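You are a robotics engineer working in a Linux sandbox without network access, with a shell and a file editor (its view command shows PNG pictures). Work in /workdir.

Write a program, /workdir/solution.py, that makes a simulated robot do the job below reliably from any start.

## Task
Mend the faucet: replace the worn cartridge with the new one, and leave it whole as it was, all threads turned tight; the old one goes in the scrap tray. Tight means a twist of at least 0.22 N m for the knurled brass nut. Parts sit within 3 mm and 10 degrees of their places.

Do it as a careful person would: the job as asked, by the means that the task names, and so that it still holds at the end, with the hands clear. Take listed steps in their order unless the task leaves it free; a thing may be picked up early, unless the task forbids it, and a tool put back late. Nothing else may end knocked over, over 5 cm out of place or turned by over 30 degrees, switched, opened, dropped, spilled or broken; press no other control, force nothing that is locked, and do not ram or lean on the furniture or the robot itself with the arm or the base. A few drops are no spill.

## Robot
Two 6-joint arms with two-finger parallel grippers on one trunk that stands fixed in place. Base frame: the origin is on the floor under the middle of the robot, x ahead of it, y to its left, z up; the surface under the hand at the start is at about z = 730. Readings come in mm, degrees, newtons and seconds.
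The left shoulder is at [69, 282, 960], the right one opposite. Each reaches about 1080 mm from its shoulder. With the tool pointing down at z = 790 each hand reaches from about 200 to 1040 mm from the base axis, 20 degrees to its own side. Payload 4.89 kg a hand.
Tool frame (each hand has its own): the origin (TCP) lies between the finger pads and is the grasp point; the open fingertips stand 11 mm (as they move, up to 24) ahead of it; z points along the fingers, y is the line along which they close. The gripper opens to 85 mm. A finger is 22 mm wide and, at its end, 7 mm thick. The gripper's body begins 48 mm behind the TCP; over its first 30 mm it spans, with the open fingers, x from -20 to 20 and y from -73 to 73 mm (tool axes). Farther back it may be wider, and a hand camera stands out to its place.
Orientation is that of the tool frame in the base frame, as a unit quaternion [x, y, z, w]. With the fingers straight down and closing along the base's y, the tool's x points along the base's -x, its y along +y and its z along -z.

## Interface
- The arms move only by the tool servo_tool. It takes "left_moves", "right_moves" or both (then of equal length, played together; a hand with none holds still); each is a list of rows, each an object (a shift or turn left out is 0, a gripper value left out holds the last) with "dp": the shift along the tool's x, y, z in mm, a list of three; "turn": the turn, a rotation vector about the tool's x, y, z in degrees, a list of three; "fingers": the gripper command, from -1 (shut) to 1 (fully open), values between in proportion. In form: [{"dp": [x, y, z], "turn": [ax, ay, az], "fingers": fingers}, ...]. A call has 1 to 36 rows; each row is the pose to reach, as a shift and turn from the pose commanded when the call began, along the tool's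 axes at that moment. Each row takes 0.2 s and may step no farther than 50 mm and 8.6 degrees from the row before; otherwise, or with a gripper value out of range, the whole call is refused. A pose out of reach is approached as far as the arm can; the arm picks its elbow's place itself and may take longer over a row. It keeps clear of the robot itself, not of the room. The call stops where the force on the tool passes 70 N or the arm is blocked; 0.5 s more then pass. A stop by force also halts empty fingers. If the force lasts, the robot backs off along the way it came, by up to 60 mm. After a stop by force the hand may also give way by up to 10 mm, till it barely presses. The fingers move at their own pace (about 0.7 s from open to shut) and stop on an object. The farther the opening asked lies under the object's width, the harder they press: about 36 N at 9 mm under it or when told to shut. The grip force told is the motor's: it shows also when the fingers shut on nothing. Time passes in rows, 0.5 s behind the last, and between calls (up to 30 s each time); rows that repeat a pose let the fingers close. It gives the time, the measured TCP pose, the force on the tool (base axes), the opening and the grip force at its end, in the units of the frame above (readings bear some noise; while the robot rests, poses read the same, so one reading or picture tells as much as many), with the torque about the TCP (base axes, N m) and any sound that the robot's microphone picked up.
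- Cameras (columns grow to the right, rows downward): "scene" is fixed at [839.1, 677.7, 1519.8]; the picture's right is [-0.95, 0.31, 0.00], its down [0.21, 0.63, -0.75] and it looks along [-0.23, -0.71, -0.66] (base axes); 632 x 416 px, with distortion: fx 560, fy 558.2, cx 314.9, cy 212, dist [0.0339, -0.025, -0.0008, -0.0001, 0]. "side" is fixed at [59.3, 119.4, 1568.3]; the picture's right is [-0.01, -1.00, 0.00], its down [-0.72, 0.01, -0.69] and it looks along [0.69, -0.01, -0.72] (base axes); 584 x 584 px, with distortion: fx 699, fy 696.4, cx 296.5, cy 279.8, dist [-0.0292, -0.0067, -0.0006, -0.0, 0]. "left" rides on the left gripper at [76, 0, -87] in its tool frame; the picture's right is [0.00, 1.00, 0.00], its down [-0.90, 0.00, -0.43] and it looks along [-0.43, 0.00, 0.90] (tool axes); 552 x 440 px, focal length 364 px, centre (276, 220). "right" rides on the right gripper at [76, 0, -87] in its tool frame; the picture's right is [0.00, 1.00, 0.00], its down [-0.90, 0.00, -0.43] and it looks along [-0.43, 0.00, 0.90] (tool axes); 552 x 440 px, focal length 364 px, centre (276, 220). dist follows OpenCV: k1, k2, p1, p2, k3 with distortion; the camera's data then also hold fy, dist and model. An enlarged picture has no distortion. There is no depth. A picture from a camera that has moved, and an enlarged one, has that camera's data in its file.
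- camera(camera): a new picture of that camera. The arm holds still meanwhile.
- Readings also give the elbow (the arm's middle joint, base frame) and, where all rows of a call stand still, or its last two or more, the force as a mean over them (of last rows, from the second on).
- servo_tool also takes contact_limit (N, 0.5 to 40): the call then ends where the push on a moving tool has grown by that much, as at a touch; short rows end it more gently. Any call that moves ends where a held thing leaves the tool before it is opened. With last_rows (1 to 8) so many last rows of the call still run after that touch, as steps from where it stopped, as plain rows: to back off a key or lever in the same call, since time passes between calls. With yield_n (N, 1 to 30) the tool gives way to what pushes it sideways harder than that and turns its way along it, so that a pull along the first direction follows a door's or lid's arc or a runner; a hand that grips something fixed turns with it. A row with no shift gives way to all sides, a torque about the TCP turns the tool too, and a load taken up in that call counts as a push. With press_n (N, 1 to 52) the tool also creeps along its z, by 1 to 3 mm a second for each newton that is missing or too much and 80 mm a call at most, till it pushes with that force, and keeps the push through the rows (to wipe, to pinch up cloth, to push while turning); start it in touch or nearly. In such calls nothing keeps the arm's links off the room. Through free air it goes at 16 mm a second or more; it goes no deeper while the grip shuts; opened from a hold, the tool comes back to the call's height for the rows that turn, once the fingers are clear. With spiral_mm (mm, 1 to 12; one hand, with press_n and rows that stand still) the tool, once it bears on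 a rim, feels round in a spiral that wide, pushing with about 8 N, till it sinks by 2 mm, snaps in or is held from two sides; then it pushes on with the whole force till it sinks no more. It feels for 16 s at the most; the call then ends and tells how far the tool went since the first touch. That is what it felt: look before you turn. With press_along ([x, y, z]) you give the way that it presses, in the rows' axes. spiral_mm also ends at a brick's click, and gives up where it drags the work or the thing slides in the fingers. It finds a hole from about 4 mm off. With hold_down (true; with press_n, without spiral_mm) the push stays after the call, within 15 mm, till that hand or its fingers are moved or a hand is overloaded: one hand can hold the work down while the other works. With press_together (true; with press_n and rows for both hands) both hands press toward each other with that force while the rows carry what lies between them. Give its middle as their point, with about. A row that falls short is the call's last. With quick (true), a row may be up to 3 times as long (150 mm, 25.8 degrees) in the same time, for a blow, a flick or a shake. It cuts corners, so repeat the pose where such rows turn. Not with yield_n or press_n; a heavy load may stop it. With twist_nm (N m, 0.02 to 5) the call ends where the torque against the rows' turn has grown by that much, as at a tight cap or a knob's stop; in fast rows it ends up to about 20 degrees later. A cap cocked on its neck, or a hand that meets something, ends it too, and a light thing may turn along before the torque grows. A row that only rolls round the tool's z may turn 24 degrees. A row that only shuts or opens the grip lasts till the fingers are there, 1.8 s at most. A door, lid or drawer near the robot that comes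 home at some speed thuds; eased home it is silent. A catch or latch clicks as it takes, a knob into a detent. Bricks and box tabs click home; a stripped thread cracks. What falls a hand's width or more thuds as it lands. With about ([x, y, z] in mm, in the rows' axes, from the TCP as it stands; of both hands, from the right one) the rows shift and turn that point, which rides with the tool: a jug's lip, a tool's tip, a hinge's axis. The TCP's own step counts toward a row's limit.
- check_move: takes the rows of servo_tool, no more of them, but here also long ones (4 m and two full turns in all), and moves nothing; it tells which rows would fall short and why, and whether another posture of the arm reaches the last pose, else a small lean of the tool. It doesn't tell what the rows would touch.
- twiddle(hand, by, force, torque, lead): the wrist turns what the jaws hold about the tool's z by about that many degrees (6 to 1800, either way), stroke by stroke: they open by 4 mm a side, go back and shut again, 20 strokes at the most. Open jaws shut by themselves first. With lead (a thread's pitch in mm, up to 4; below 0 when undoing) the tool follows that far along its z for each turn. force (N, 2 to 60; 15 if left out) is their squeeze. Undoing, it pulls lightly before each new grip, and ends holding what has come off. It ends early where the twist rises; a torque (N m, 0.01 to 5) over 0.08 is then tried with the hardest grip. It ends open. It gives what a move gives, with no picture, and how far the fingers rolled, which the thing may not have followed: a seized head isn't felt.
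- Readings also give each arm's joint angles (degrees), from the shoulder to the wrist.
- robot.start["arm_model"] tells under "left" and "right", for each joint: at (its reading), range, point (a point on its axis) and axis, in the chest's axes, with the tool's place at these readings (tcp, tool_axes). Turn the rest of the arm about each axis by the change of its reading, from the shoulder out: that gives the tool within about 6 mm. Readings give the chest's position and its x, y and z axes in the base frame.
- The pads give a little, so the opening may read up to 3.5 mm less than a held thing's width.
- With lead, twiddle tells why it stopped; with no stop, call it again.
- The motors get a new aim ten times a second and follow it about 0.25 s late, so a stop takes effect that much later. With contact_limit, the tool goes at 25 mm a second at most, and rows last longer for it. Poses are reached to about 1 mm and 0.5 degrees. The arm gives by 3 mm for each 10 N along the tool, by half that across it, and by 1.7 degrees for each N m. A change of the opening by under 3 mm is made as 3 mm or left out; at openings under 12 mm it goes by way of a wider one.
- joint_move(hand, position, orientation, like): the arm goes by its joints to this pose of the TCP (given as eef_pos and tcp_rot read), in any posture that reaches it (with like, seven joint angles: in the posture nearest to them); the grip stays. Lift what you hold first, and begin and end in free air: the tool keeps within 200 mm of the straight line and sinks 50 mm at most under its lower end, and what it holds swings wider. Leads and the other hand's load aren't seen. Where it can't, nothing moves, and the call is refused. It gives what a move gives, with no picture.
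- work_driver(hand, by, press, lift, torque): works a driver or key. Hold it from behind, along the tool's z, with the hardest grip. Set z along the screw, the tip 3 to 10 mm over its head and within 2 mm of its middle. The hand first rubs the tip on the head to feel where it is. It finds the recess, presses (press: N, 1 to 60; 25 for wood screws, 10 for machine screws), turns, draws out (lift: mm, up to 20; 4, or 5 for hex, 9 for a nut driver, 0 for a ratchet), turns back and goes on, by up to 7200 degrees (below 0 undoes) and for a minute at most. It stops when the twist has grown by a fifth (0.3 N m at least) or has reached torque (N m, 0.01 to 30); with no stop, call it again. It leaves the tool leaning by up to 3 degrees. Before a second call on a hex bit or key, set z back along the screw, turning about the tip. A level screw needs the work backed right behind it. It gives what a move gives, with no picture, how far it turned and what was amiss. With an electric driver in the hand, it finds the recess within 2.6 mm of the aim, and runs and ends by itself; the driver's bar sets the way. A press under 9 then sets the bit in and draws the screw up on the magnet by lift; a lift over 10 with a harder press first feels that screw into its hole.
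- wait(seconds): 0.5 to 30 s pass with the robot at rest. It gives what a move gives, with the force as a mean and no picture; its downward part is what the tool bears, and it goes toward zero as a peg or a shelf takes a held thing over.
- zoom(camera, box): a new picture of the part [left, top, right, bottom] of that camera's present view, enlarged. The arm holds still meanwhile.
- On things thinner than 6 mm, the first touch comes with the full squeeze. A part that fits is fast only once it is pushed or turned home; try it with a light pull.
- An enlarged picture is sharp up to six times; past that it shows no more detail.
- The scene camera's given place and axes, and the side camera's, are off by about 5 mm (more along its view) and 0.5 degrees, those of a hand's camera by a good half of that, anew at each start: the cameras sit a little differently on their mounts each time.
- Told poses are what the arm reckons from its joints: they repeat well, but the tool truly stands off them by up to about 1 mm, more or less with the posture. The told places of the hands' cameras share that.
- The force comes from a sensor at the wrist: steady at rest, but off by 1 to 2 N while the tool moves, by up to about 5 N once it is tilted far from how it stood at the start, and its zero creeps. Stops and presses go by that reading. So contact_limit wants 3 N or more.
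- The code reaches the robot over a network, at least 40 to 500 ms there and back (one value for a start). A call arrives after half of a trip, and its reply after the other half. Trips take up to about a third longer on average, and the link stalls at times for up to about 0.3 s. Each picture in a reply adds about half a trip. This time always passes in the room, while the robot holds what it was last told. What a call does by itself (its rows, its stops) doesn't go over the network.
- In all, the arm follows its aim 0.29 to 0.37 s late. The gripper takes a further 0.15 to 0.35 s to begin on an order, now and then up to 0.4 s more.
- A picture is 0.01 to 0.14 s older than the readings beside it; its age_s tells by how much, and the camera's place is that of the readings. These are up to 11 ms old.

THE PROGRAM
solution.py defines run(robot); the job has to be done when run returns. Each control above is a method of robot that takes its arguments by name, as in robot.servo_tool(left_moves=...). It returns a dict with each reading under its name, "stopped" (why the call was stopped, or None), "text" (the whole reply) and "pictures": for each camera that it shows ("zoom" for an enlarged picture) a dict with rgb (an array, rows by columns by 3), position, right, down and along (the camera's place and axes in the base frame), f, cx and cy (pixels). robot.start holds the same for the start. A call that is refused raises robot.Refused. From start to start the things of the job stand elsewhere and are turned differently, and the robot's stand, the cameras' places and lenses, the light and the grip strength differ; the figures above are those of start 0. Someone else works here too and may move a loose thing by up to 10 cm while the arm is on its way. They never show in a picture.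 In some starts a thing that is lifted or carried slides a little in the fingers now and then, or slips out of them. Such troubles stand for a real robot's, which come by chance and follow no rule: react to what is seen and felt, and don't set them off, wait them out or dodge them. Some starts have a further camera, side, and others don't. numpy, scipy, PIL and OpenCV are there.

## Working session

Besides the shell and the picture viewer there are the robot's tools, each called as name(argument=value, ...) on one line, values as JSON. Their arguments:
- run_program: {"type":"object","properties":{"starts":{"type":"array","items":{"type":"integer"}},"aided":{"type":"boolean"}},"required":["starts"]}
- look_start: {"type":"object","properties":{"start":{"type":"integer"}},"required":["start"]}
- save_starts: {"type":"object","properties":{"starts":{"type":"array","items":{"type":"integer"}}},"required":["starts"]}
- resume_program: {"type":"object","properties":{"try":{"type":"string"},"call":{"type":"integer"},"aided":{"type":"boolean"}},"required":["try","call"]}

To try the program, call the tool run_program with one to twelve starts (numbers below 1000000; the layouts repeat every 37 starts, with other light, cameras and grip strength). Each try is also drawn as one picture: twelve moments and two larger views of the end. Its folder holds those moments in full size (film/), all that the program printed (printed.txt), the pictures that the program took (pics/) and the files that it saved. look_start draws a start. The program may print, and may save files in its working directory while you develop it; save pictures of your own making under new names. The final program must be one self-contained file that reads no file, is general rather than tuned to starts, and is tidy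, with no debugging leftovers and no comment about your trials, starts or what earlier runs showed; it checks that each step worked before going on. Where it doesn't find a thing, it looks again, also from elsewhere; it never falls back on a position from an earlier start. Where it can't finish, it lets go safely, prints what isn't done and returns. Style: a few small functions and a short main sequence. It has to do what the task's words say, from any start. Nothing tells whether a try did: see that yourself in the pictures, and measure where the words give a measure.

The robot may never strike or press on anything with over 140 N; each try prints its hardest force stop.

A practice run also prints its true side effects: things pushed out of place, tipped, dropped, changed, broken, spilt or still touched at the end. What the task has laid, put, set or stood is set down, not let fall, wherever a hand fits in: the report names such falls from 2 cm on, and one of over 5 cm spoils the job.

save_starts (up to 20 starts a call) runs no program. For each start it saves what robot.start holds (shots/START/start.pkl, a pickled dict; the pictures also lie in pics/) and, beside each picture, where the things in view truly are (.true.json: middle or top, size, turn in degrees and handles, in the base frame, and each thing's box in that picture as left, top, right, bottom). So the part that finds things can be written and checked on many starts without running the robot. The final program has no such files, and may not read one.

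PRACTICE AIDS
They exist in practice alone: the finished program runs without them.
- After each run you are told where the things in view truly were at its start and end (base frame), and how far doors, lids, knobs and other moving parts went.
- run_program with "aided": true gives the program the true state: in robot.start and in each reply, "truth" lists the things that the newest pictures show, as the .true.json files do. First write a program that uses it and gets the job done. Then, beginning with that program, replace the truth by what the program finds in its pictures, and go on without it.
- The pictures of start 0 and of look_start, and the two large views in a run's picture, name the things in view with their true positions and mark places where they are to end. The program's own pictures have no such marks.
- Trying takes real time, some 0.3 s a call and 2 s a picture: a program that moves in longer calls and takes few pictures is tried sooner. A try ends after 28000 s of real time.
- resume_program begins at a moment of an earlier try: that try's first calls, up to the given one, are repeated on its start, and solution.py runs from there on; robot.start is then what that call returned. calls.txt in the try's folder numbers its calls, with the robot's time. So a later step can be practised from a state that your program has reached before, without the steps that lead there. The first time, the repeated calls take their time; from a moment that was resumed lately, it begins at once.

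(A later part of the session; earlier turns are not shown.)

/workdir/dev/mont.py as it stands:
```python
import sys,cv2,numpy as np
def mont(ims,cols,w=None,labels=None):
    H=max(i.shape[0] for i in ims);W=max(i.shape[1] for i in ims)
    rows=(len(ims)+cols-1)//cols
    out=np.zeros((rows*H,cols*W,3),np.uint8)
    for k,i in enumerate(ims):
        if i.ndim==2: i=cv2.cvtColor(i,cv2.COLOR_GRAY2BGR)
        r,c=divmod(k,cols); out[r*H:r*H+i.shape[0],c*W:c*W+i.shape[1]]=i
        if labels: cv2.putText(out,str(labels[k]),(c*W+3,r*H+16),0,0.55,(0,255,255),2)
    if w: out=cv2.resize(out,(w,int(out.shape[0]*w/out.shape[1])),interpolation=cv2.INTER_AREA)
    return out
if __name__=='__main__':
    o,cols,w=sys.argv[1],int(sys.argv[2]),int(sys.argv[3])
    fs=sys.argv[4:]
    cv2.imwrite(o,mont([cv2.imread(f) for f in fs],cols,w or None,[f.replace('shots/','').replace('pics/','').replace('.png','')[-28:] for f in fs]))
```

```bash
cd /workdir; cat src/d_bench.py
```

```text
# ---------------------------------------------------------------- the loose parts

ALL_ROUND = range(0, 360, 15)
SURE, CERTAIN = 0.5, 0.8
Grip = namedtuple("Grip", "pose width")


def grips(frame, ahead, width, yaws, pitches):
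    """Grips that pinch the frame's origin, `ahead` of the TCP; at pitch 0 they come down the frame's z axis."""
    return [Grip(frame @ turn(z=yaw) @ turn(y=pitch) @ DOWN @ shift(z=-ahead), width) for pitch in pitches for yaw in yaws]


def lean(tool):
    return 180 - tilt(tool)


class Part:
    """A thing's shape, the patch of paint that gives it away, how it may lie and be held, and where it is."""

    def __init__(self, name, solids, mark, seat=None, tilts=(), holds=(), spins=(0,)):
        self.name, self.solids, self.mark, self.seat, self.holds, self.spins = name, solids, mark, seat, holds, spins
        corners = np.vstack([solid.corners for solid in solids])
        self.centre, self.size = corners.min(axis=0) + np.ptp(corners, axis=0) / 2, 45 + np.ptp(corners, axis=0).max()
        self.tilts, self.pose, self.grip = (0, *tilts), None, None

    def middle(self, pose=None):
        return apply(self.pose if pose is None else pose, self.centre)

    def bottom(self, pose=None):
        pose = self.pose if pose is None else pose
        return min(apply(pose, solid.corners)[:, 2].min() for solid in self.solids[:2])

    def on_faucet(self, pose=None):
        return self.bottom(pose) > TABLE + 50

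    @cache
    def laid(self, angle, spin=0):
        """Its pose when it touches the plane z = 0 at this tilt, with its middle over the origin."""
        pose = turn(y=angle) @ turn(z=spin)
        return shift(*-self.middle(pose)[:2], -self.bottom(pose)) @ pose

    def rests(self, angle, spins=ALL_ROUND):
        """Its poses at this tilt in which it stays lying, or from which it rocks upright."""
        poses = [self.laid(angle, spin) for spin in (spins if angle else [0])]
        lowest = min(self.middle(pose)[2] for pose in poses)
        return [pose for pose in poses if angle < 45 or self.middle(pose)[2] < lowest + 4]

    def polish(self, pose, views):
        """Fits the part to the pictures from this pose, and again from its best spin: (likeness, pose)."""
        play = (8, 8, 6, 8, 8, 10, 10) if len(views) > 1 else (8, 8, 3, 0, 0, 10, 0)
        pose = refine(self.solids, pose, views, play)[0]
        _, pose = search(self.solids, [pose @ turn(z=spin) for spin in range(0, 360, 10)], views)[0]
        pose = refine(self.solids, pose, views, play)[0]
        return likeness(self.solids, pose, views), pose

    def fit(self, points, views, rests, radius=24):
        """The best match to the pictures of the part in one of these rests near one of these points: (likeness, pose)."""
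        found = []
        for view, point, rest in product(views, points, rests):
            poses = [shift(*point) @ turn(z=yaw) @ rest for yaw in range(0, 360, 12)]
            for score, pose in search(self.solids, poses, [view], grid(radius))[:2]:
                if len(views) > 1:
                    depths = np.outer(range(-12, 40, 3), unit(view.pose[:3, 3] - self.middle(pose)))
                    score, pose = search(self.solids, [pose], views, (depths[:, None] + grid(2, 2)).reshape(-1, 3))[0]
                if self.on_faucet(pose) or clearance((self.solids, pose), view.screens) > -6:
                    found.append((score, pose))
        return best(self.polish(pose, views) for _, pose in ranked(found)[:4 * len(views)])

    def spot(self, places, view):
        """The same for the part standing on the table, in one picture."""
        return self.fit([np.r_[place[:2], TABLE] for place in places], [view], [np.eye(4)])

    def seek(self, points, views):
        """The same for any way that it may lie: first its usual rests, and if they half fit, also propped ones."""
        result = self.fit(points, views, [rest for angle in self.tilts for rest in self.rests(angle, self.spins)], self.size / 3)
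        if self.seat and 0.2 < result[0] < CERTAIN:
            propped = [self.laid(angle, spin) for angle in range(20, 180, 20) for spin in self.spins[::2]]
            result = best([result, self.fit(points[:1], views, propped, self.size / 3)])
        return result


def loose_parts():
    square, slanted = range(0, 360, 90), (25, 45, 70, 90, 110, 135, 155, 180)
    cartridge_holds = (grips(shift(z=62), 13, 9, square, [0]) + grips(shift(z=64), 16, 9, square, (10, -10, 20, -20))
                       + grips(shift(z=19), 14, 35, ALL_ROUND, slanted[:6])
                       + grips(shift(z=34.5) @ turn(x=90), 14, 69, (0, 180), ALL_ROUND))
    nut_holds = (grips(shift(z=14), 10, 54, ALL_ROUND, [0]) + grips(shift(z=14), 14, 54, ALL_ROUND, slanted)
                 + grips(shift(z=14) @ turn(x=90), -2, 28, (0, 180), ALL_ROUND))
    handle_holds = (grips(shift(z=14), 8, 48, (0, 180), [0]) + grips(shift(z=9), 14, 48, ALL_ROUND, slanted)
                    + grips(shift(z=19) @ turn(x=90), 10, 38, (0, 180), ALL_ROUND))
    return (Part("scrap tray", TRAY, ("red", 12, 3000, 25000)),
            Part("new cartridge", NEW, ("blue", 25, 150, 2500), CARTRIDGE_SEAT, [90], cartridge_holds),
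            Part("worn cartridge", WORN, ("red", 25, 8, 250), CARTRIDGE_SEAT, [90], cartridge_holds),
            Part("nut", NUT, ("brass", 20, 300, 5000), NUT_SEAT, (90, 180), nut_holds),
            Part("handle", HANDLE, ("blue", 38, 8, 70), HANDLE_SEAT, (90, 172), handle_holds, ALL_ROUND))


# ---------------------------------------------------------------- the bench: what is known of it, and looking at it

def upright(pose):
    return shift(*apply(pose, (0, 0, 25))[:2], TABLE) @ turn(z=bearing(pose[:, 0]))


def settled(pose):
    """The pose with the small errors taken out that a thing standing on the table cannot have."""
    return upright(pose) if tilt(pose) < 6 and abs(pose[2, 3] - TABLE) < 3 else pose


class Bench:
    def __init__(self, robot):
        self.robot, self.hand, self.faucet, self.mount = robot, None, None, np.eye(4)
        self.before, self.misses = [], []
        self.hands = {side: Hand(robot, side) for side in ("left", "right")}
        self.lenses = {camera: View(picture) for camera, picture in robot.start["pictures"].items()}
        self.riders = {side: inv(hand.pose) @ self.lenses[side].pose for side, hand in self.hands.items()}
        self.parts = self.tray, self.new, self.worn, self.nut, self.handle = loose_parts()

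    def things(self, without=None):
        """All that is known to stand on the bench, as (solids, pose)."""
        return [(KEEP_OUT, self.faucet), (BODY, self.faucet)] + [
            (part.solids, part.pose) for part in self.parts if part is not without and part.pose is not None and not part.grip]

    def has_room(self, tool, gap, things):
        """Whether the arm reaches this pose and keeps off the things."""
        balls = self.hand.posture(tool)[3]
        return (self.hand.reaches(tool) and clearance((gripper(gap), tool), things) > 3
                and all((distance(balls[:, :3], *thing) > balls[:, 3]).all() for thing in things))

    def picture(self, camera, point=None, size=0, screens=()):
        """A new picture; with a size, enlarged to so many millimetres round the point."""
        lens, mount, screens = self.lenses[camera], np.eye(4), list(screens)
        if camera in self.hands:
            hand, mount = self.hands[camera], self.mount
            lens.pose = hand.pose @ self.riders[camera] @ mount
            screens.append((gripper(round(hand.gap))[:4], hand.pose))
        if not size:
            return View(self.robot.camera(camera=camera)["pictures"][camera], mount, screens)
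        half = lens.size / 2 * np.clip(size * lens.scale(point) / lens.size[1], 1 / 6, 1)
        middle = np.clip(lens.project(point), half, lens.size - half)
        corners = [int(round(value)) for value in (*middle - half, *middle + half)]
        return View(self.robot.zoom(camera=camera, box=corners)["pictures"]["zoom"], mount, screens)

    def look(self, part, point, size, rolls, height=TRAVEL):
        """Pictures for seeking the part, from over the point, with the wrist at about these rolls."""
        hand, views = self.hand, []
        outward = shift(*point) @ turn(z=bearing(point - hand.base))
        for roll in rolls:
            tools = (above(hand.rolled(outward @ turn(y=-angle) @ DOWN, roll + more), height)
                     for angle in (0, 10, 20, -15, 30, 45) for more in (0, -30, 30, -60, 60))
            tool = next((tool for tool in tools if self.has_room(tool, 85, self.things())), None)
            if tool is not None:
                hand.go(tool)
                views.append(self.picture(hand.side, point, size, self.things(part)))
        return views

    def survey(self, part=None):
        """Pictures of the whole bench from high over the faucet."""
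        return self.look(part, apply(self.faucet, (0, 0, 0)), 0, (120, 0, -120), TABLE + 350)

    def leads(self, part):
        """Where the part may be: where it was last, on the faucet, at patches of its paint, and where the bench has changed."""
        places = [] if part.pose is None else [part.middle()]
        yield from places
        views = self.survey(part)
        news = ranked(item for view, before in zip(views, self.before) for item in view.news(before))
        blobs = [place for view in views for place in view.blobs(*part.mark)
                 if all(distance([place], *thing) > 12 for thing in self.things(part))]
        for place in [self.faucet[:3, 3]] + blobs + [place for _, place in news]:
            if apart(shift(*place), self.faucet) < 420 and all(apart(shift(*place), shift(*old)) > 25 for old in places):
                places.append(place)
                yield place

    def examine(self, part, place):
        """Looks at the place from two sides for the part, first in its usual rests, then propped: (likeness, pose)."""
        away = apart(shift(*place), self.faucet)
        levels = [part.seat + 8] if away < 25 and part.seat else [0, PLATE] if away < 110 else [0]
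        points = [np.r_[place[:2], TABLE + level] for level in levels]
        rolls = (60, -60) if self.hand.posture(self.hand.pose)[1] > 0 else (-60, 60)
        views = self.look(part, points[0] + (0, 0, 25), part.size + 60, rolls)
        return part.seek(points, views)

    def find(self, part):
        for place in self.leads(part):
            score, pose = self.examine(part, place)
            note('find', part, score, pose)
            if score > SURE:
                part.pose = settled(pose)
                return
        raise Trouble(f"the {part.name} is nowhere to be seen")

    def confirm(self, part, play=(3, 3, 0, 0, 0, 4, 0)):
        """Whether the part is where it is thought to be, by a picture from where the hand stands; corrects its pose."""
        view = self.picture(self.hand.side, part.middle(), part.size, self.things(part))
        pose = refine(part.solids, part.pose, [view], play)[0]
        there = likeness(part.solids, pose, [view]) > SURE
        note('confirm', part, likeness(part.solids, pose, [view]), pose)
        if there:
            part.pose = pose
        return there

    def keep_track(self, part):
        part.pose = settled(part.pose)
        if tilt(part.pose) > 6 or not self.confirm(part):
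            self.find(part)

    def glance(self, held):
        """Takes note of the loose things that show in a picture from here; returns whether any has moved."""
        carried = held.solids, self.hand.pose @ inv(held.grip.pose)
        view = self.picture(self.hand.side, screens=[carried, (BODY, self.faucet)])
        moved = False
        for part in self.parts:
            if part is not held and not part.on_faucet():
                near = [place for place in view.blobs(*part.mark) if apart(shift(*place), part.pose) < 150]
                score, pose = part.spot(near, view)
                note('glance', part, score, pose)
                if score > SURE + 0.1 and apart(pose, part.pose) > 8:
                    part.pose, moved = settled(pose), True
        return moved

    def measure(self, part):
        """Sees how the part sits in the fingers; returns whether that could be made out."""
        tool = self.hand.pose
        part.pose = tool @ inv(part.grip.pose)
        view = self.picture(self.hand.side, apply(part.pose, (0, 0, 24)), 85)
        fits = [refine(part.solids, tool @ shift(x, 0, z) @ turn(y=swing) @ inv(part.grip.pose), [view],
                       (5, 0.6, 5, 0.6, 8, 2, 0), tool)[0]
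                for x, z, swing in [(0, 0, 0), (0, 6, 0), (0, 12, 0), (5, 3, 0), (-5, 3, 0), (0, 3, 12), (0, 3, -12)]]
        score, pose = best((likeness(part.solids, pose, [view]), pose) for pose in fits)
        note('measure', part, score, pose, inv(tool) @ pose @ part.grip.pose)
        if score > SURE:
            part.pose, part.grip = pose, part.grip._replace(pose=inv(pose) @ tool)
        return score > SURE


# ---------------------------------------------------------------- getting ready

def stand_by(hand):
    hand.draw_back(1180)
    hand.go(shift(350, 400 if hand.side == "left" else -400, 1200) @ turn(z=180) @ DOWN)


def spot_faucet(bench):
    """Rough poses for the faucet: brass in the pictures gives the places to try, enlarged pictures decide."""
    whole = Part("faucet", FAUCET, ("brass", 100, 150, 6000))
    fixed = [camera for camera in bench.lenses if camera not in bench.hands]
    views = bench.lenses.values()
    for _ in range(3):
        fits = [whole.spot([blob], view) for view in views
                for blob in view.blobs(*whole.mark) if np.linalg.norm(blob[:2]) < 1300]
        for _, pose in ranked(item for item in fits if item[0] > 0.15)[:5]:
            closer = [bench.picture(camera, apply(pose, (0, 0, 80)), 380) for camera in fixed]
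            score, pose = best(whole.spot([pose[:3, 3]], view) for view in closer)
            note('spot', whole, score, pose)
            if score > 0.42:
                yield at_height(pose, TABLE)
        for hand in bench.hands.values():
            stand_by(hand)
        views = [bench.picture(camera) for camera in bench.lenses]


def choose_hand(bench):
    """Takes the arm that reaches the faucet and the loose things best, and gets the other out of the way."""
    view = bench.picture("scene", bench.faucet[:3, 3], 520, [(FAUCET, bench.faucet)])
    for part in (bench.new, bench.tray):
        score, pose = part.spot([blob for blob in view.blobs(*part.mark) if apart(shift(*blob), bench.faucet) < 300], view)
        note('choose', part, score, pose)
        part.pose = at_height(pose, TABLE) if score > 0.3 else None

    def spare(hand):
        places = [(bench.faucet, 0)] + [(part.pose, 90) for part in (bench.new, bench.tray) if part.pose is not None]
        return min(hand.posture(above(pose @ DOWN))[0] + by_leaning for pose, by_leaning in places)

    idle, bench.hand = sorted(bench.hands.values(), key=spare)
    stand_by(idle)


def measure_faucet(bench):
    """Measures the faucet from four sides, which also tells how the camera sits on the hand; returns whether it could."""
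    hand, faucet, views, poses = bench.hand, bench.faucet, [], []
    hand.go(above(hand.pose, 1160))
    for roll, height, aside in ((-135, 1000, 40), (-45, 935, 0), (45, 1000, -40), (135, 935, 0)):
        tool = hand.rolled(at_height(faucet, height) @ DOWN, roll)
        hand.go(tool @ shift(y=aside) if hand.reaches(tool @ shift(y=aside)) else above(tool))
        view = bench.picture(hand.side, apply(faucet, (0, 0, 130)), 140)
        found = search(FAUCET, [faucet @ turn(z=yaw) for yaw in range(-14, 15, 2)], [view], grid(28))[:3]
        fits = [refine(FAUCET, pose, [view], (8, 8, 3, 0, 0, 6, 0))[0] for _, pose in found]
        score, pose = best((likeness(FAUCET, pose, [view]), pose) for pose in fits)
        if score < 0.3:
            return False
        faucet, views, poses = at_height(pose, TABLE), views + [view], poses + [pose]
    faucet[:2, 3] = np.mean(poses, axis=0)[:2, 3]
    rough = shift(*np.mean([(faucet - pose)[:3, 3] @ view.pose[:3, :3] for pose, view in zip(poses, views)], axis=0))
    for view in views:
        view.pose = view.pose @ rough
    faucet, fine = refine(FAUCET, faucet, views, (10, 10, 0, 0, 0, 10, 0), mount_play=(4, 4, 4, 0.4, 0.4, 0.4))
    note('faucet', Part('faucet', FAUCET, None), likeness(FAUCET, faucet, views), faucet, rough @ fine)
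    if likeness(FAUCET, faucet, views) < SURE:
        return False
    bench.faucet, bench.mount = faucet, rough @ fine
    return True


def get_ready(bench):
    for bench.faucet in spot_faucet(bench):
        choose_hand(bench)
        if measure_faucet(bench):
            break
    else:
        raise Trouble("the faucet is nowhere to be seen")
    for part in (bench.worn, bench.nut, bench.handle):
        part.pose = bench.faucet @ shift(z=part.seat)
    bench.before = bench.survey()
    bench.find(bench.new)
    bench.find(bench.tray)
```

```bash
cd /workdir; cat src/e_moves.py; cat dev/build.sh dev/log.py
```

```text
# ---------------------------------------------------------------- choosing grips and places

MARGIN, STEEPEST, ROCKING = 16, 58, 25


def way_is_free(bench, part, pose, grip):
    """Whether the open hand can go in to this grip on the part at this pose, and out again."""
    tool, gap = pose @ grip.pose, grip.width + MARGIN
    if lean(tool) > (5 if part.on_faucet(pose) and tilt(pose) < 4 else STEEPEST) or not bench.hand.reaches(tool):
        return False
    way = [tool @ shift(z=-back) for back in (0, 20, 45, 80)] + [above(tool)]
    things = [(part.solids, pose)] + bench.things(part)
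    return (dots(gripper(gap) + gripper(grip.width), tool)[:, 2].min() > TABLE + 1
            and all(bench.has_room(step, gap, things) for step in way))


def rest_for(part, grip, angle):
    """The part's rest at this tilt in which the grip comes most nearly from above."""
    return min(part.rests(angle), key=lambda rest: (rest @ grip.pose)[2, 2])


def headings(bench, part, grip, place, rest):
    """The poses of the part in this rest and place that the grip has room for, the least turned first."""
    poses = [shift(*place) @ turn(z=yaw) @ rest for yaw in range(0, 360, 30) if lean(rest @ grip.pose) < STEEPEST]
    poses.sort(key=lambda pose: -np.trace(inv(part.pose) @ pose))
    return (pose for pose in poses if way_is_free(bench, part, pose, grip))


def free_places(bench, part):
    """Places on the bare table round the faucet; first those with room, well within reach and far from the table's edge."""
    offsets = np.array([apply(turn(z=a), (r, 0, 0)) for r in (105, 125, 145, 165, 190) for a in ALL_ROUND])
    places = apply(bench.faucet, offsets)
    room = np.min([distance(places + (0, 0, z), *thing) for thing in bench.things(part) for z in (15, 60, 100)], axis=0)
    spare = np.array([bench.hand.posture(above(shift(*place) @ DOWN))[0] for place in places])
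    merit = (np.minimum(room, 70) + 0.1 * np.minimum(spare, 120) - 0.2 * np.linalg.norm(offsets, axis=1)
             - 0.1 * offsets.max(axis=1))
    return [places[k] for k in np.argsort(-merit) if room[k] > 40 and spare[k] > 12 and offsets[k].max() < 150]


def tilts(part):
    """The tilts to set the part down at, best first: upright, so that it rocks upright, or no worse than it lies."""
    return sorted(angle for angle in (ROCKING, *part.tilts) if angle < tilt(part.pose) + 20)


def free_spots(bench, part, angles, grip):
    """Poses at these tilts on the bare table, clear of all else, from which the part can be taken on towards upright."""
    for angle in angles:
        rest = rest_for(part, grip, angle)
        if lean(rest @ grip.pose) > STEEPEST:
            continue
        better, limit = (90, 48) if angle > 90 else (ROCKING, 48) if angle == 90 else (0, 1)
        onward = [hold for hold in part.holds if lean(rest_for(part, hold, better) @ hold.pose) < limit]
        for place in free_places(bench, part):
            for pose in headings(bench, part, grip, place, rest):
                lying = upright(pose) if angle == ROCKING else pose
                if (max((inv(bench.faucet) @ pose)[:2, 3]) < 160
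                        and all(clearance((part.solids, shift(z=z) @ pose), bench.things(part)) > 15 for z in (0, -30))
                        and any(way_is_free(bench, part, lying, hold) for hold in onward)):
                    yield pose


def choose(bench, part, goals):
    """The handiest grip that has room both where the part is and at one of its goals, or None."""
    def effort(grip):
        tool = part.pose @ grip.pose
        missed = sum(apart(tool, miss) < 20 and np.linalg.norm(rotvec(inv(miss) @ tool)) < 30 for miss in bench.misses)
        return 2000 * (1 + tool[2, 2] + missed) + abs(bench.hand.posture(tool)[1]) - 30 * grip.pose[0, 0]

    for grip in sorted(part.holds, key=effort):
        if way_is_free(bench, part, part.pose, grip) and next(goals(grip), None) is not None:
            return grip


# ---------------------------------------------------------------- taking and setting down

def holds(hand, grip):
    return grip.width - 4.5 < hand.gap < grip.width + 5


def carry(bench, part, tool):
    """Brings the hand over this pose, just so high that the part in it passes over all that stands on the bench."""
    hand = bench.hand
    top = max(dots(*thing)[:, 2].max() for thing in bench.things(part) if thing[0] is not KEEP_OUT)
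    height = top + 15 + max(pose[2, 3] - part.bottom(pose @ inv(part.grip.pose)) for pose in hand.path(tool, 40))
    for goal in (above(hand.aim, height), above(tool, height)):
        if not np.allclose(goal, hand.aim, atol=(0.02, 0.02, 0.02, 2)):
            hand.go(goal)
    if not holds(hand, part.grip):
        raise Trouble(f"the {part.name} slipped out")


def lift(bench, part, grip):
    hand = bench.hand
    if not holds(hand, grip):
        raise Trouble(f"the {part.name} is not in the fingers")
    part.grip = grip
    hand.go(shift(z=30) @ hand.aim, step=4)
    carry(bench, part, hand.aim)


def take(bench, part, grip):
    """Goes to the part, makes sure that it is still there, and picks it up."""
    hand = bench.hand
    note('grip', part, grip.width, part.pose @ grip.pose @ DOWN)
    bench.misses.append(part.pose @ grip.pose)
    hand.go(above(part.pose @ grip.pose))
    hand.open(grip.width + MARGIN)
    hand.go(part.pose @ grip.pose @ shift(z=-70))
    if not bench.confirm(part):
        raise Trouble(f"the {part.name} is not where it was")
    tool = part.pose @ grip.pose
    if hand.follow(hand.path(tool @ shift(z=-3), 6), contact_limit=10):
        raise Trouble(f"the fingers met something on the way to the {part.name}")
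    hand.settle(tool)
    hand.shut()
    if holds(hand, grip):
        bench.misses.pop()
    lift(bench, part, grip)


def let_go(bench, part):
    hand = bench.hand
    if part.grip:
        part.pose, part.grip = hand.pose @ inv(part.grip.pose), None
    hand.open()
    hand.draw_back()


def set_down(bench, part, goals):
    """Sets the held part down, by touch, at the first of its goals that is seen to be free."""
    hand = bench.hand
    for _ in range(4):
        goal = next(goals(part.grip), None)
        if goal is None:
            raise Trouble(f"there is no room to set the {part.name} down")
        carry(bench, part, goal @ part.grip.pose)
        if not bench.glance(part):
            break
    bench.measure(part)
    hand.go(shift(z=35) @ goal @ part.grip.pose)
    if not hand.feel(45) or not holds(hand, part.grip):
        raise Trouble(f"the {part.name} did not come to stand")
    let_go(bench, part)
    bench.keep_track(part)


def move_aside(bench, part):
    """Picks the part up and sets it down on a free spot, as nearly upright as a grip allows."""
    for angle in tilts(part):
        spots = partial(free_spots, bench, part, [angle])
        grip = choose(bench, part, spots)
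        if grip:
            take(bench, part, grip)
            return set_down(bench, part, spots)
    raise Trouble(f"the {part.name} cannot be gripped where it lies")


def fetch(bench, part, goals):
    """Gets the part into the hand in a grip that suits its goals; where none does, it first sets it down afresh."""
    for _ in range(5):
        grip = choose(bench, part, goals)
        if grip:
            return take(bench, part, grip)
        move_aside(bench, part)
    raise Trouble(f"no grip on the {part.name} suits its place")


def put_on_faucet(bench, part, raised_by=0):
    """Fetches the part, lowers it into its place by touch and lets go."""
    def goals(grip):
        if part is bench.nut:
            return headings(bench, part, grip, seat[:3, 3], np.eye(4))
        return iter([seat] * way_is_free(bench, part, seat, grip))

    hand, seat = bench.hand, bench.faucet @ shift(z=part.seat + raised_by)
    fetch(bench, part, goals)
    goal = next(goals(part.grip))
    for offset in ((0, 0), (0, 0), (1.5, 0), (-1.5, 0), (0, 1.5), (0, -1.5)):
        carry(bench, part, goal @ part.grip.pose)
        if not bench.measure(part):
            raise Trouble(f"the {part.name} sits askew in the fingers")
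        tool = goal @ part.grip.pose
        carry(bench, part, tool)
        hand.settle(shift(*offset) @ at_height(tool, hand.aim[2, 3] - 9))
        hand.feel((hand.aim - tool)[2, 3] + 4, limit=12)
        note('lowered', part, (hand.pose - tool)[2, 3], hand.pose @ inv(part.grip.pose))
        if not holds(hand, part.grip):
            raise Trouble(f"the {part.name} slipped out")
        if (hand.pose - tool)[2, 3] < 3.5:
            return let_go(bench, part)
    raise Trouble(f"the {part.name} does not go into its place")


def check_seat(bench, part):
    """Makes sure, by a picture from above, that the part sits where it belongs."""
    part.pose = seat = bench.faucet @ shift(z=part.seat)
    seen = bench.confirm(part, (1, 1, 4, 0, 0, 5, 0))
    error = inv(seat) @ part.pose
    note('seat', part, seen, part.pose, error)
    if not seen or np.linalg.norm(error[:3, 3]) > 3 or abs(bearing(error[:, 0])) > 9:
        raise Trouble(f"the {part.name} does not sit in its place")


# ---------------------------------------------------------------- the steps of the job

STROKE = 310
LEAD = 1.5 * STROKE / 360
THREAD = 5
TIGHT = 0.45


def park(bench, part):
    """Sees to it that the part stands beside the faucet."""
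    if part.grip:
        set_down(bench, part, partial(free_spots, bench, part, tilts(part)))
    for _ in range(5):
        if not part.on_faucet() and tilt(part.pose) < 6:
            return
        move_aside(bench, part)
    raise Trouble(f"the {part.name} does not come to stand")


def grip_nut(bench, roll, height, gap=0):
    """Rolls the open hand, which stands over the faucet, to the start of a stroke and shuts it on the nut."""
    hand = bench.hand
    hand.open(70)
    hand.roll(hand.posture(hand.aim)[1] - roll)
    hand.settle(hand.rolled(bench.faucet @ shift(z=height + 24) @ DOWN, roll))
    hand.shut(gap)
    if not holds(hand, bench.nut.holds[0]):
        raise Trouble("the nut is not between the fingers")


def unscrew(bench, nut):
    """Undoes the nut, if it is on its thread, till a light pull lifts it, and sets it down."""
    hand, height = bench.hand, nut.pose[2, 3] - TABLE
    if nut.on_faucet() and tilt(nut.pose) < 8 and height < nut.seat + THREAD + 3:
        hand.go(above(hand.rolled(bench.faucet @ DOWN, -STROKE / 2)))
        for stroke in range(10):
            grip_nut(bench, -STROKE / 2, min(height + stroke * LEAD, nut.seat + THREAD))
            hand.roll(-STROKE, -LEAD)
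            before = hand.pose
            hand.send([{"dp": [0, 0, -4]}] * 3)
            note('pull', nut, (hand.pose - before)[2, 3], None)
            if (hand.pose - before)[2, 3] > 2:
                break
            hand.send([{"dp": [0, 0, 4]}])
        else:
            raise Trouble("the nut does not come off")
        nut.pose = hand.pose @ inv(nut.holds[0].pose)
        lift(bench, nut, nut.holds[0])
    park(bench, nut)


def scrap(bench, worn):
    def in_tray(grip):
        for angle in (0, 90):
            yield from headings(bench, worn, grip, apply(tray.pose, (0, 0, 4)), rest_for(worn, grip, angle))

    tray = bench.tray
    fetch(bench, worn, in_tray)
    set_down(bench, worn, in_tray)
    bench.keep_track(tray)
    if abs(apply(inv(tray.pose), worn.middle())).max() > 45:
        raise Trouble("the worn cartridge is not in the tray")


def insert(bench, new):
    put_on_faucet(bench, new)
    check_seat(bench, new)


def screw_on(bench, nut):
    """Starts the nut afresh, runs it down in a light grip and tightens it in a hard one."""
    hand = bench.hand
    unscrew(bench, nut)
    put_on_faucet(bench, nut, THREAD)
    for stroke in range(8):
        grip_nut(bench, STROKE / 2, nut.seat + max(THREAD - stroke * LEAD, 0), gap=50)
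        hand.send([{"dp": [0, 0, 1.5]}])
        if hand.roll(STROKE, LEAD, step=12, twist_nm=0.15):
            break
    grip_nut(bench, 60, nut.seat)
    for _ in range(90):
        twist = hand.reading("torque")[2]
        if twist > TIGHT:
            break
        hand.roll(1 if twist > 0.12 else 2)
    else:
        raise Trouble("the nut does not get tight")
    let_go(bench, nut)
    check_seat(bench, nut)


def push_on(bench, handle):
    """Sets the handle on the stem and presses it with a fingertip till it snaps home."""
    hand = bench.hand
    hand.heard = ""
    put_on_faucet(bench, handle)
    over_hub = bench.faucet @ shift(z=handle.seat + HUB_HEIGHT + 8) @ DOWN
    slanted = [hand.rolled(over_hub, roll) @ turn(x=15) @ shift(0, -7, -24) for roll in (90, -90)]
    tool = max(slanted, key=lambda pose: hand.posture(pose)[0])
    hand.go(above(tool))
    hand.shut()
    hand.settle(tool)
    hand.feel(14)
    for force in (30, 40, 46, 52):
        if "snap" not in hand.heard:
            hand.send([{}] * 12, press_n=force, press_along=(-hand.aim[2, :3]).tolist())
    hand.go(shift(z=20) @ hand.aim)
    hand.open(70)
    hand.go(above(hand.rolled(over_hub, hand.posture(tool)[1])))
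    if "snap" not in hand.heard:
        raise Trouble("the handle did not snap home")
    check_seat(bench, handle)


def free_hand(bench, part):
    """Sets down what the hand still holds, or else opens it, and draws it back."""
    hand = bench.hand
    if part.grip and holds(hand, part.grip):
        part.pose = hand.pose @ inv(part.grip.pose)
        park(bench, part)
    else:
        let_go(bench, part)


def persist(bench, step, part):
    """Does a step on a part; after a mishap it frees the hand, finds the part again and starts afresh."""
    for attempt in range(6):
        try:
            if attempt:
                free_hand(bench, part)
                bench.find(part)
            return step(bench, part)
        except Trouble as trouble:
            print(f"A mishap: {trouble}.")
    free_hand(bench, part)
    raise Trouble(f"the work on the {part.name} failed again and again")


def run(robot):
    bench = Bench(robot)
    to_do = [("take the handle off", park, bench.handle),
             ("unscrew the nut", unscrew, bench.nut),
             ("put the worn cartridge in the tray", scrap, bench.worn),
             ("put the new cartridge in", insert, bench.new),
             ("screw the nut tight", screw_on, bench.nut),
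             ("press the handle on", push_on, bench.handle)]
    try:
        get_ready(bench)
        while to_do:
            persist(bench, *to_do[0][1:])
            to_do.pop(0)
        print("The faucet is mended.")
        stand_by(bench.hand)
    except (Trouble, robot.Refused) as trouble:
        print(f"Stopped: {trouble}. Not done: {', '.join(step[0] for step in to_do) or 'nothing'}.")
#!/bin/bash
cd /workdir
cat src/a_geometry.py src/b1_solid.py src/b2_parts.py src/b3_vision.py src/c_hand.py src/d_bench.py src/e_moves.py > dev/core.py
(cat dev/core.py; echo; echo "DROPS=${1:-None}"; cat dev/log.py) > solution.py
echo "note=lambda *a:None" >> dev/core.py
python3 -c "import solution" && wc -l solution.py


# ---- development wrapper
import pickle as _pickle, json as _json
np.set_printoptions(suppress=True,precision=2,linewidth=200)
class Logged:
    def __init__(s,robot):
        s._r=robot; s.start=robot.start; s.Refused=robot.Refused; s.log=[]; s.n=0; s.tag=''; s.truth={}; s.last=robot.start; s.f=open('trace.txt','w'); s.npic=0; s.plan={}; s.rng=np.random.default_rng(int(robot.start['pictures']['scene']['rgb'].sum()))
        s.note(robot.start)
    def note(s,r):
        for t in r.get('truth',[]):
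            if 'centre' in t: s.truth[t['name']]=t
    def sabotage(s,kw):
        # practice only: lets a carried part fall, to exercise the recovery
        import sys,linecache
        fr=sys._getframe(2); where=key=None
        while fr:
            n=fr.f_code.co_name
            if n=='carry' and len(kw.get('left_moves') or kw.get('right_moves'))>2: where=fr.f_back.f_code.co_name
            if n=='persist': key=fr.f_locals['step'].__name__
            fr=fr.f_back
        if not where or not key: return
        if key not in s.plan: s.plan[key]=s.rng.choice(['lift','carry','none'],p=[.2*DROPS.get(key,0),.8*DROPS.get(key,0),1-DROPS.get(key,0)])
        if s.plan[key]!=('lift' if where=='lift' else 'carry'): return
        s.plan[key]='none'; k=[k for k in kw if k.endswith('_moves')][0]; rows=[dict(x) for x in kw[k]]; side=k[:-6]
        i=len(rows)-1 if where=='lift' else int(s.rng.integers(0,max(len(rows)-3,1))); rows=rows[:i+4]; rows+=[dict(rows[-1])]*2
        rows[i]=dict(rows[i],fingers=min((s.last[side+'_finger_gap']+22)/42.5-1,1))
        s._r.servo_tool(**{k:rows}); r=dict(s._r.servo_tool(**{k:[{'fingers':-1}]})); r['stopped']='SABOTAGE: the held thing left the tool'
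        return r
    def __getattr__(s,name):
        fn=getattr(s._r,name)
        def call(**kw):
            import sys
            r=s.sabotage(kw) if name=='servo_tool' and DROPS else None
            r=r or fn(**kw); s.n+=1; s.note(r)
            fr=sys._getframe(1); st=[]
            while fr and len(st)<6:
                st.append(fr.f_code.co_name); fr=fr.f_back
            st='<'.join(x for x in st if x not in('send','follow','run','<module>','call','persist') and not x.startswith('_'))[:44]
            if 'time' in r:
                s.last=r; side='left' if ('left_moves' in kw or kw.get('hand')=='left') else 'right' if ('right_moves' in kw or kw.get('hand')=='right') else getattr(s,'side','left')
                s.side=side
                g=lambda k:r[side+'_'+k]
                ex=[l[:150] for l in r['text'].split('\n') if not l.startswith(('time','left_','right_','chest','left joints','right joints'))]
                s.f.write(f"{s.n} c={__import__('time').process_time():.0f} t={r['time']:.0f} {st} {side[0]} p={g('eef_pos')} F={g('ft_force')} Tz={g('torque')[2]} gap={g('finger_gap')} gf={g('grasp_force')} q7={g('joint angles')[6]} {ex or ''}\n")
            elif r.get('pictures'):
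                p=list(r['pictures'].values())[0]; s.npic+=1
                s.log.append(dict(n=s.n,k=s.npic,tag=s.tag,stack=st,kw=kw,truth=r.get('truth'),told={k:v for k,v in s.last.items() if k not in('pictures','text','truth','arm_model')},cam={k:v for k,v in p.items() if k!='rgb'}))
                s.f.write(f"{s.n} PIC {s.npic} {st} {s.tag} {kw.get('camera')} "+' | '.join(f"{t['name'][:4]} {t['centre']} {t['yaw']} t{t['tilt']}" for t in r.get('truth') or [] if 'centre' in t and t['name'] in ('new cartridge','worn cartridge','knurled brass nut','faucet handle','scrap tray')).replace('.0','')+'\n')
                _pickle.dump(s.log,open('log.pkl','wb'))
            s.f.flush()
            return r
        return call
_L=None
_NAMES={'new cartridge':'new cartridge','worn cartridge':'worn cartridge','nut':'knurled brass nut','handle':'faucet handle','scrap tray':'scrap tray','faucet':'knurled brass nut'}
def note(what,part,score,pose,extra=None):
    if _L is None: return
    t=_L.truth.get(_NAMES[part.name])
    line=f"   ## {what} {part.name} {score:.2f}"
    if pose is not None:
        line+=f" p={pose[:3,3].round(1)} yaw={bearing(pose[:,0]):.1f} tilt={np.degrees(np.arccos(np.clip(pose[2,2],-1,1))):.1f}"
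    if extra is not None: line+=f" d={extra[:3,3]} r={rotvec(extra)}"
    if t: line+=f" TRUE {t['centre']} {wrap(t['yaw']-90):.0f} t{t['tilt']}"
    _L.f.write(line+'\n'); _L.f.flush()
_print=print
def print(*a):
    _print(*a)
    if _L: _L.f.write('   !! '+' '.join(map(str,a))+'\n'); _L.f.flush()
_run=run
def run(robot):
    global _L
    _L=Logged(robot)
    _run(_L)
```

```bash
cd /workdir; dev/build.sh; cp -r src old/src_v3; cat dev/tr.py; cat dev/sh.py; cat dev/drops.py | head -40
```

```text
1270 solution.py
import sys,re
run=sys.argv[1]; lo=int(sys.argv[2]) if len(sys.argv)>2 else 0; hi=int(sys.argv[3]) if len(sys.argv)>3 else 10**6
mode=sys.argv[4] if len(sys.argv)>4 else 'k'
import glob
f=glob.glob(f'/workdir/runs/{run}/trace.txt')[0]; n=0
for l in open(f):
    l=l.rstrip(); m=re.match(r'(\d+) ',l)
    if m: n=int(m.group(1))
    if not lo<=n<=hi: continue
    l=re.sub(r'; the commanded pose[^\'"]*','',l); l=re.sub(r' \((left|right) hand\)','',l).replace('the force on the tool changed by as much as was asked','touch').replace('stopped in ','').replace('cartridge','c')
    l=re.sub(r'(<\w*){2}(<[\w<]*)',lambda m:m.group(0)[:len(m.group(0))-len(m.group(2))],l); l=re.sub(r' +',' ',l).replace(', ',',')
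    if mode=='k':
        if ' PIC ' in l or ('## glance' in l and ' 0.00' in l): continue
        if re.match(r'\d+ (c=\d+ )?t=\d+ (go|open|shut<open)<',l) and not l.endswith(']') and not re.search(r'gf=[1-9]',l.split('open<')[-1] if 'open<' in l else ''): continue
    elif mode=='n':
        if not ('##' in l or '!!' in l or 'heard' in l or 'row' in l) or ('## glance' in l): continue
    elif mode=='m' and ' PIC ' in l: continue
    print(l[:230])
# sh.py cols width run:n,n,... run:n...
import sys,cv2
from tf import load
from mont import mont
ims=[];lab=[]
for a in sys.argv[3:]:
    run,ns=a.split(':'); by={e['n']:e for e in load(run)}
    for n in ns.split(','): ims.append(by[int(n)]['pic']['rgb'][...,::-1]); lab.append(f'{run[-7:]} {n}')
cv2.imwrite('m1.png',mont(ims,int(sys.argv[1]),int(sys.argv[2]),lab))
# after each loss of a part: where it truly lay, and what the program found
import sys,re,glob,pickle,numpy as np
sys.path.insert(0,'/workdir/dev')
NM={'handle':'faucet handle','nut':'knurled brass nut','worn':'worn cartridge','new':'new cartridge'}
for run in sorted(sum((glob.glob(f'/workdir/runs/{a}') for a in sys.argv[1:]),[])):
    L=open(run+'/trace.txt').read().split('\n'); m=[l for l in L if '## faucet faucet' in l][-1]
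    fx,fy=map(float,re.search(r'p=\[ *(\S+) +(\S+)',m).groups()); fa=np.radians(float(re.search(r'yaw=(\S+)',m).group(1)))
    loc=lambda x,y:(round(np.cos(fa)*(x-fx)+np.sin(fa)*(y-fy)),round(-np.sin(fa)*(x-fx)+np.cos(fa)*(y-fy)))
    print('==',run.split('/')[-1])
    for i,l in enumerate(L):
        if '!!' in l and 'left the tool' in l:
            p=eval(re.search(r'p=(\[.*?\])',L[i-1]).group(1)); st=re.search(r't=\d+ (\S+)',L[i-1]).group(1); out=f"{L[i-1].split()[0]} {'sab' if 'SAB' in l else 'REAL'} {st.split('<')[1]} at {loc(*p[:2])} z{p[2]-730:.0f}:"; n=0; tr=None
            for k in L[i+1:]:
                if '!!' in k: out+=' -> '+k.split('mishap:')[-1][:44]; break
                g=re.search(r'## (sighted|find|confirm|grip) (\w+)\D*([-\d.]+)(.*)',k)
                if g and n<7:
                    t=re.search(r'TRUE (\[.*?\]) (\S+) t(\d+)',k); n+=1
                    if t and (t.group(0)!=tr) and n<4: c=eval(t.group(1)); out+=f" [{g.group(2)} true {loc(*c[:2])} z{c[2]-730:.0f} t{t.group(3)}]"; tr=t.group(0)
                    tl=re.search(r'tilt=(\S+)',k); out+=f" {g.group(1)[0]}{g.group(3)}"+(f"/t{float(tl.group(1)):.0f}" if tl and g.group(1)=='find' else '')
            print(out)
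```

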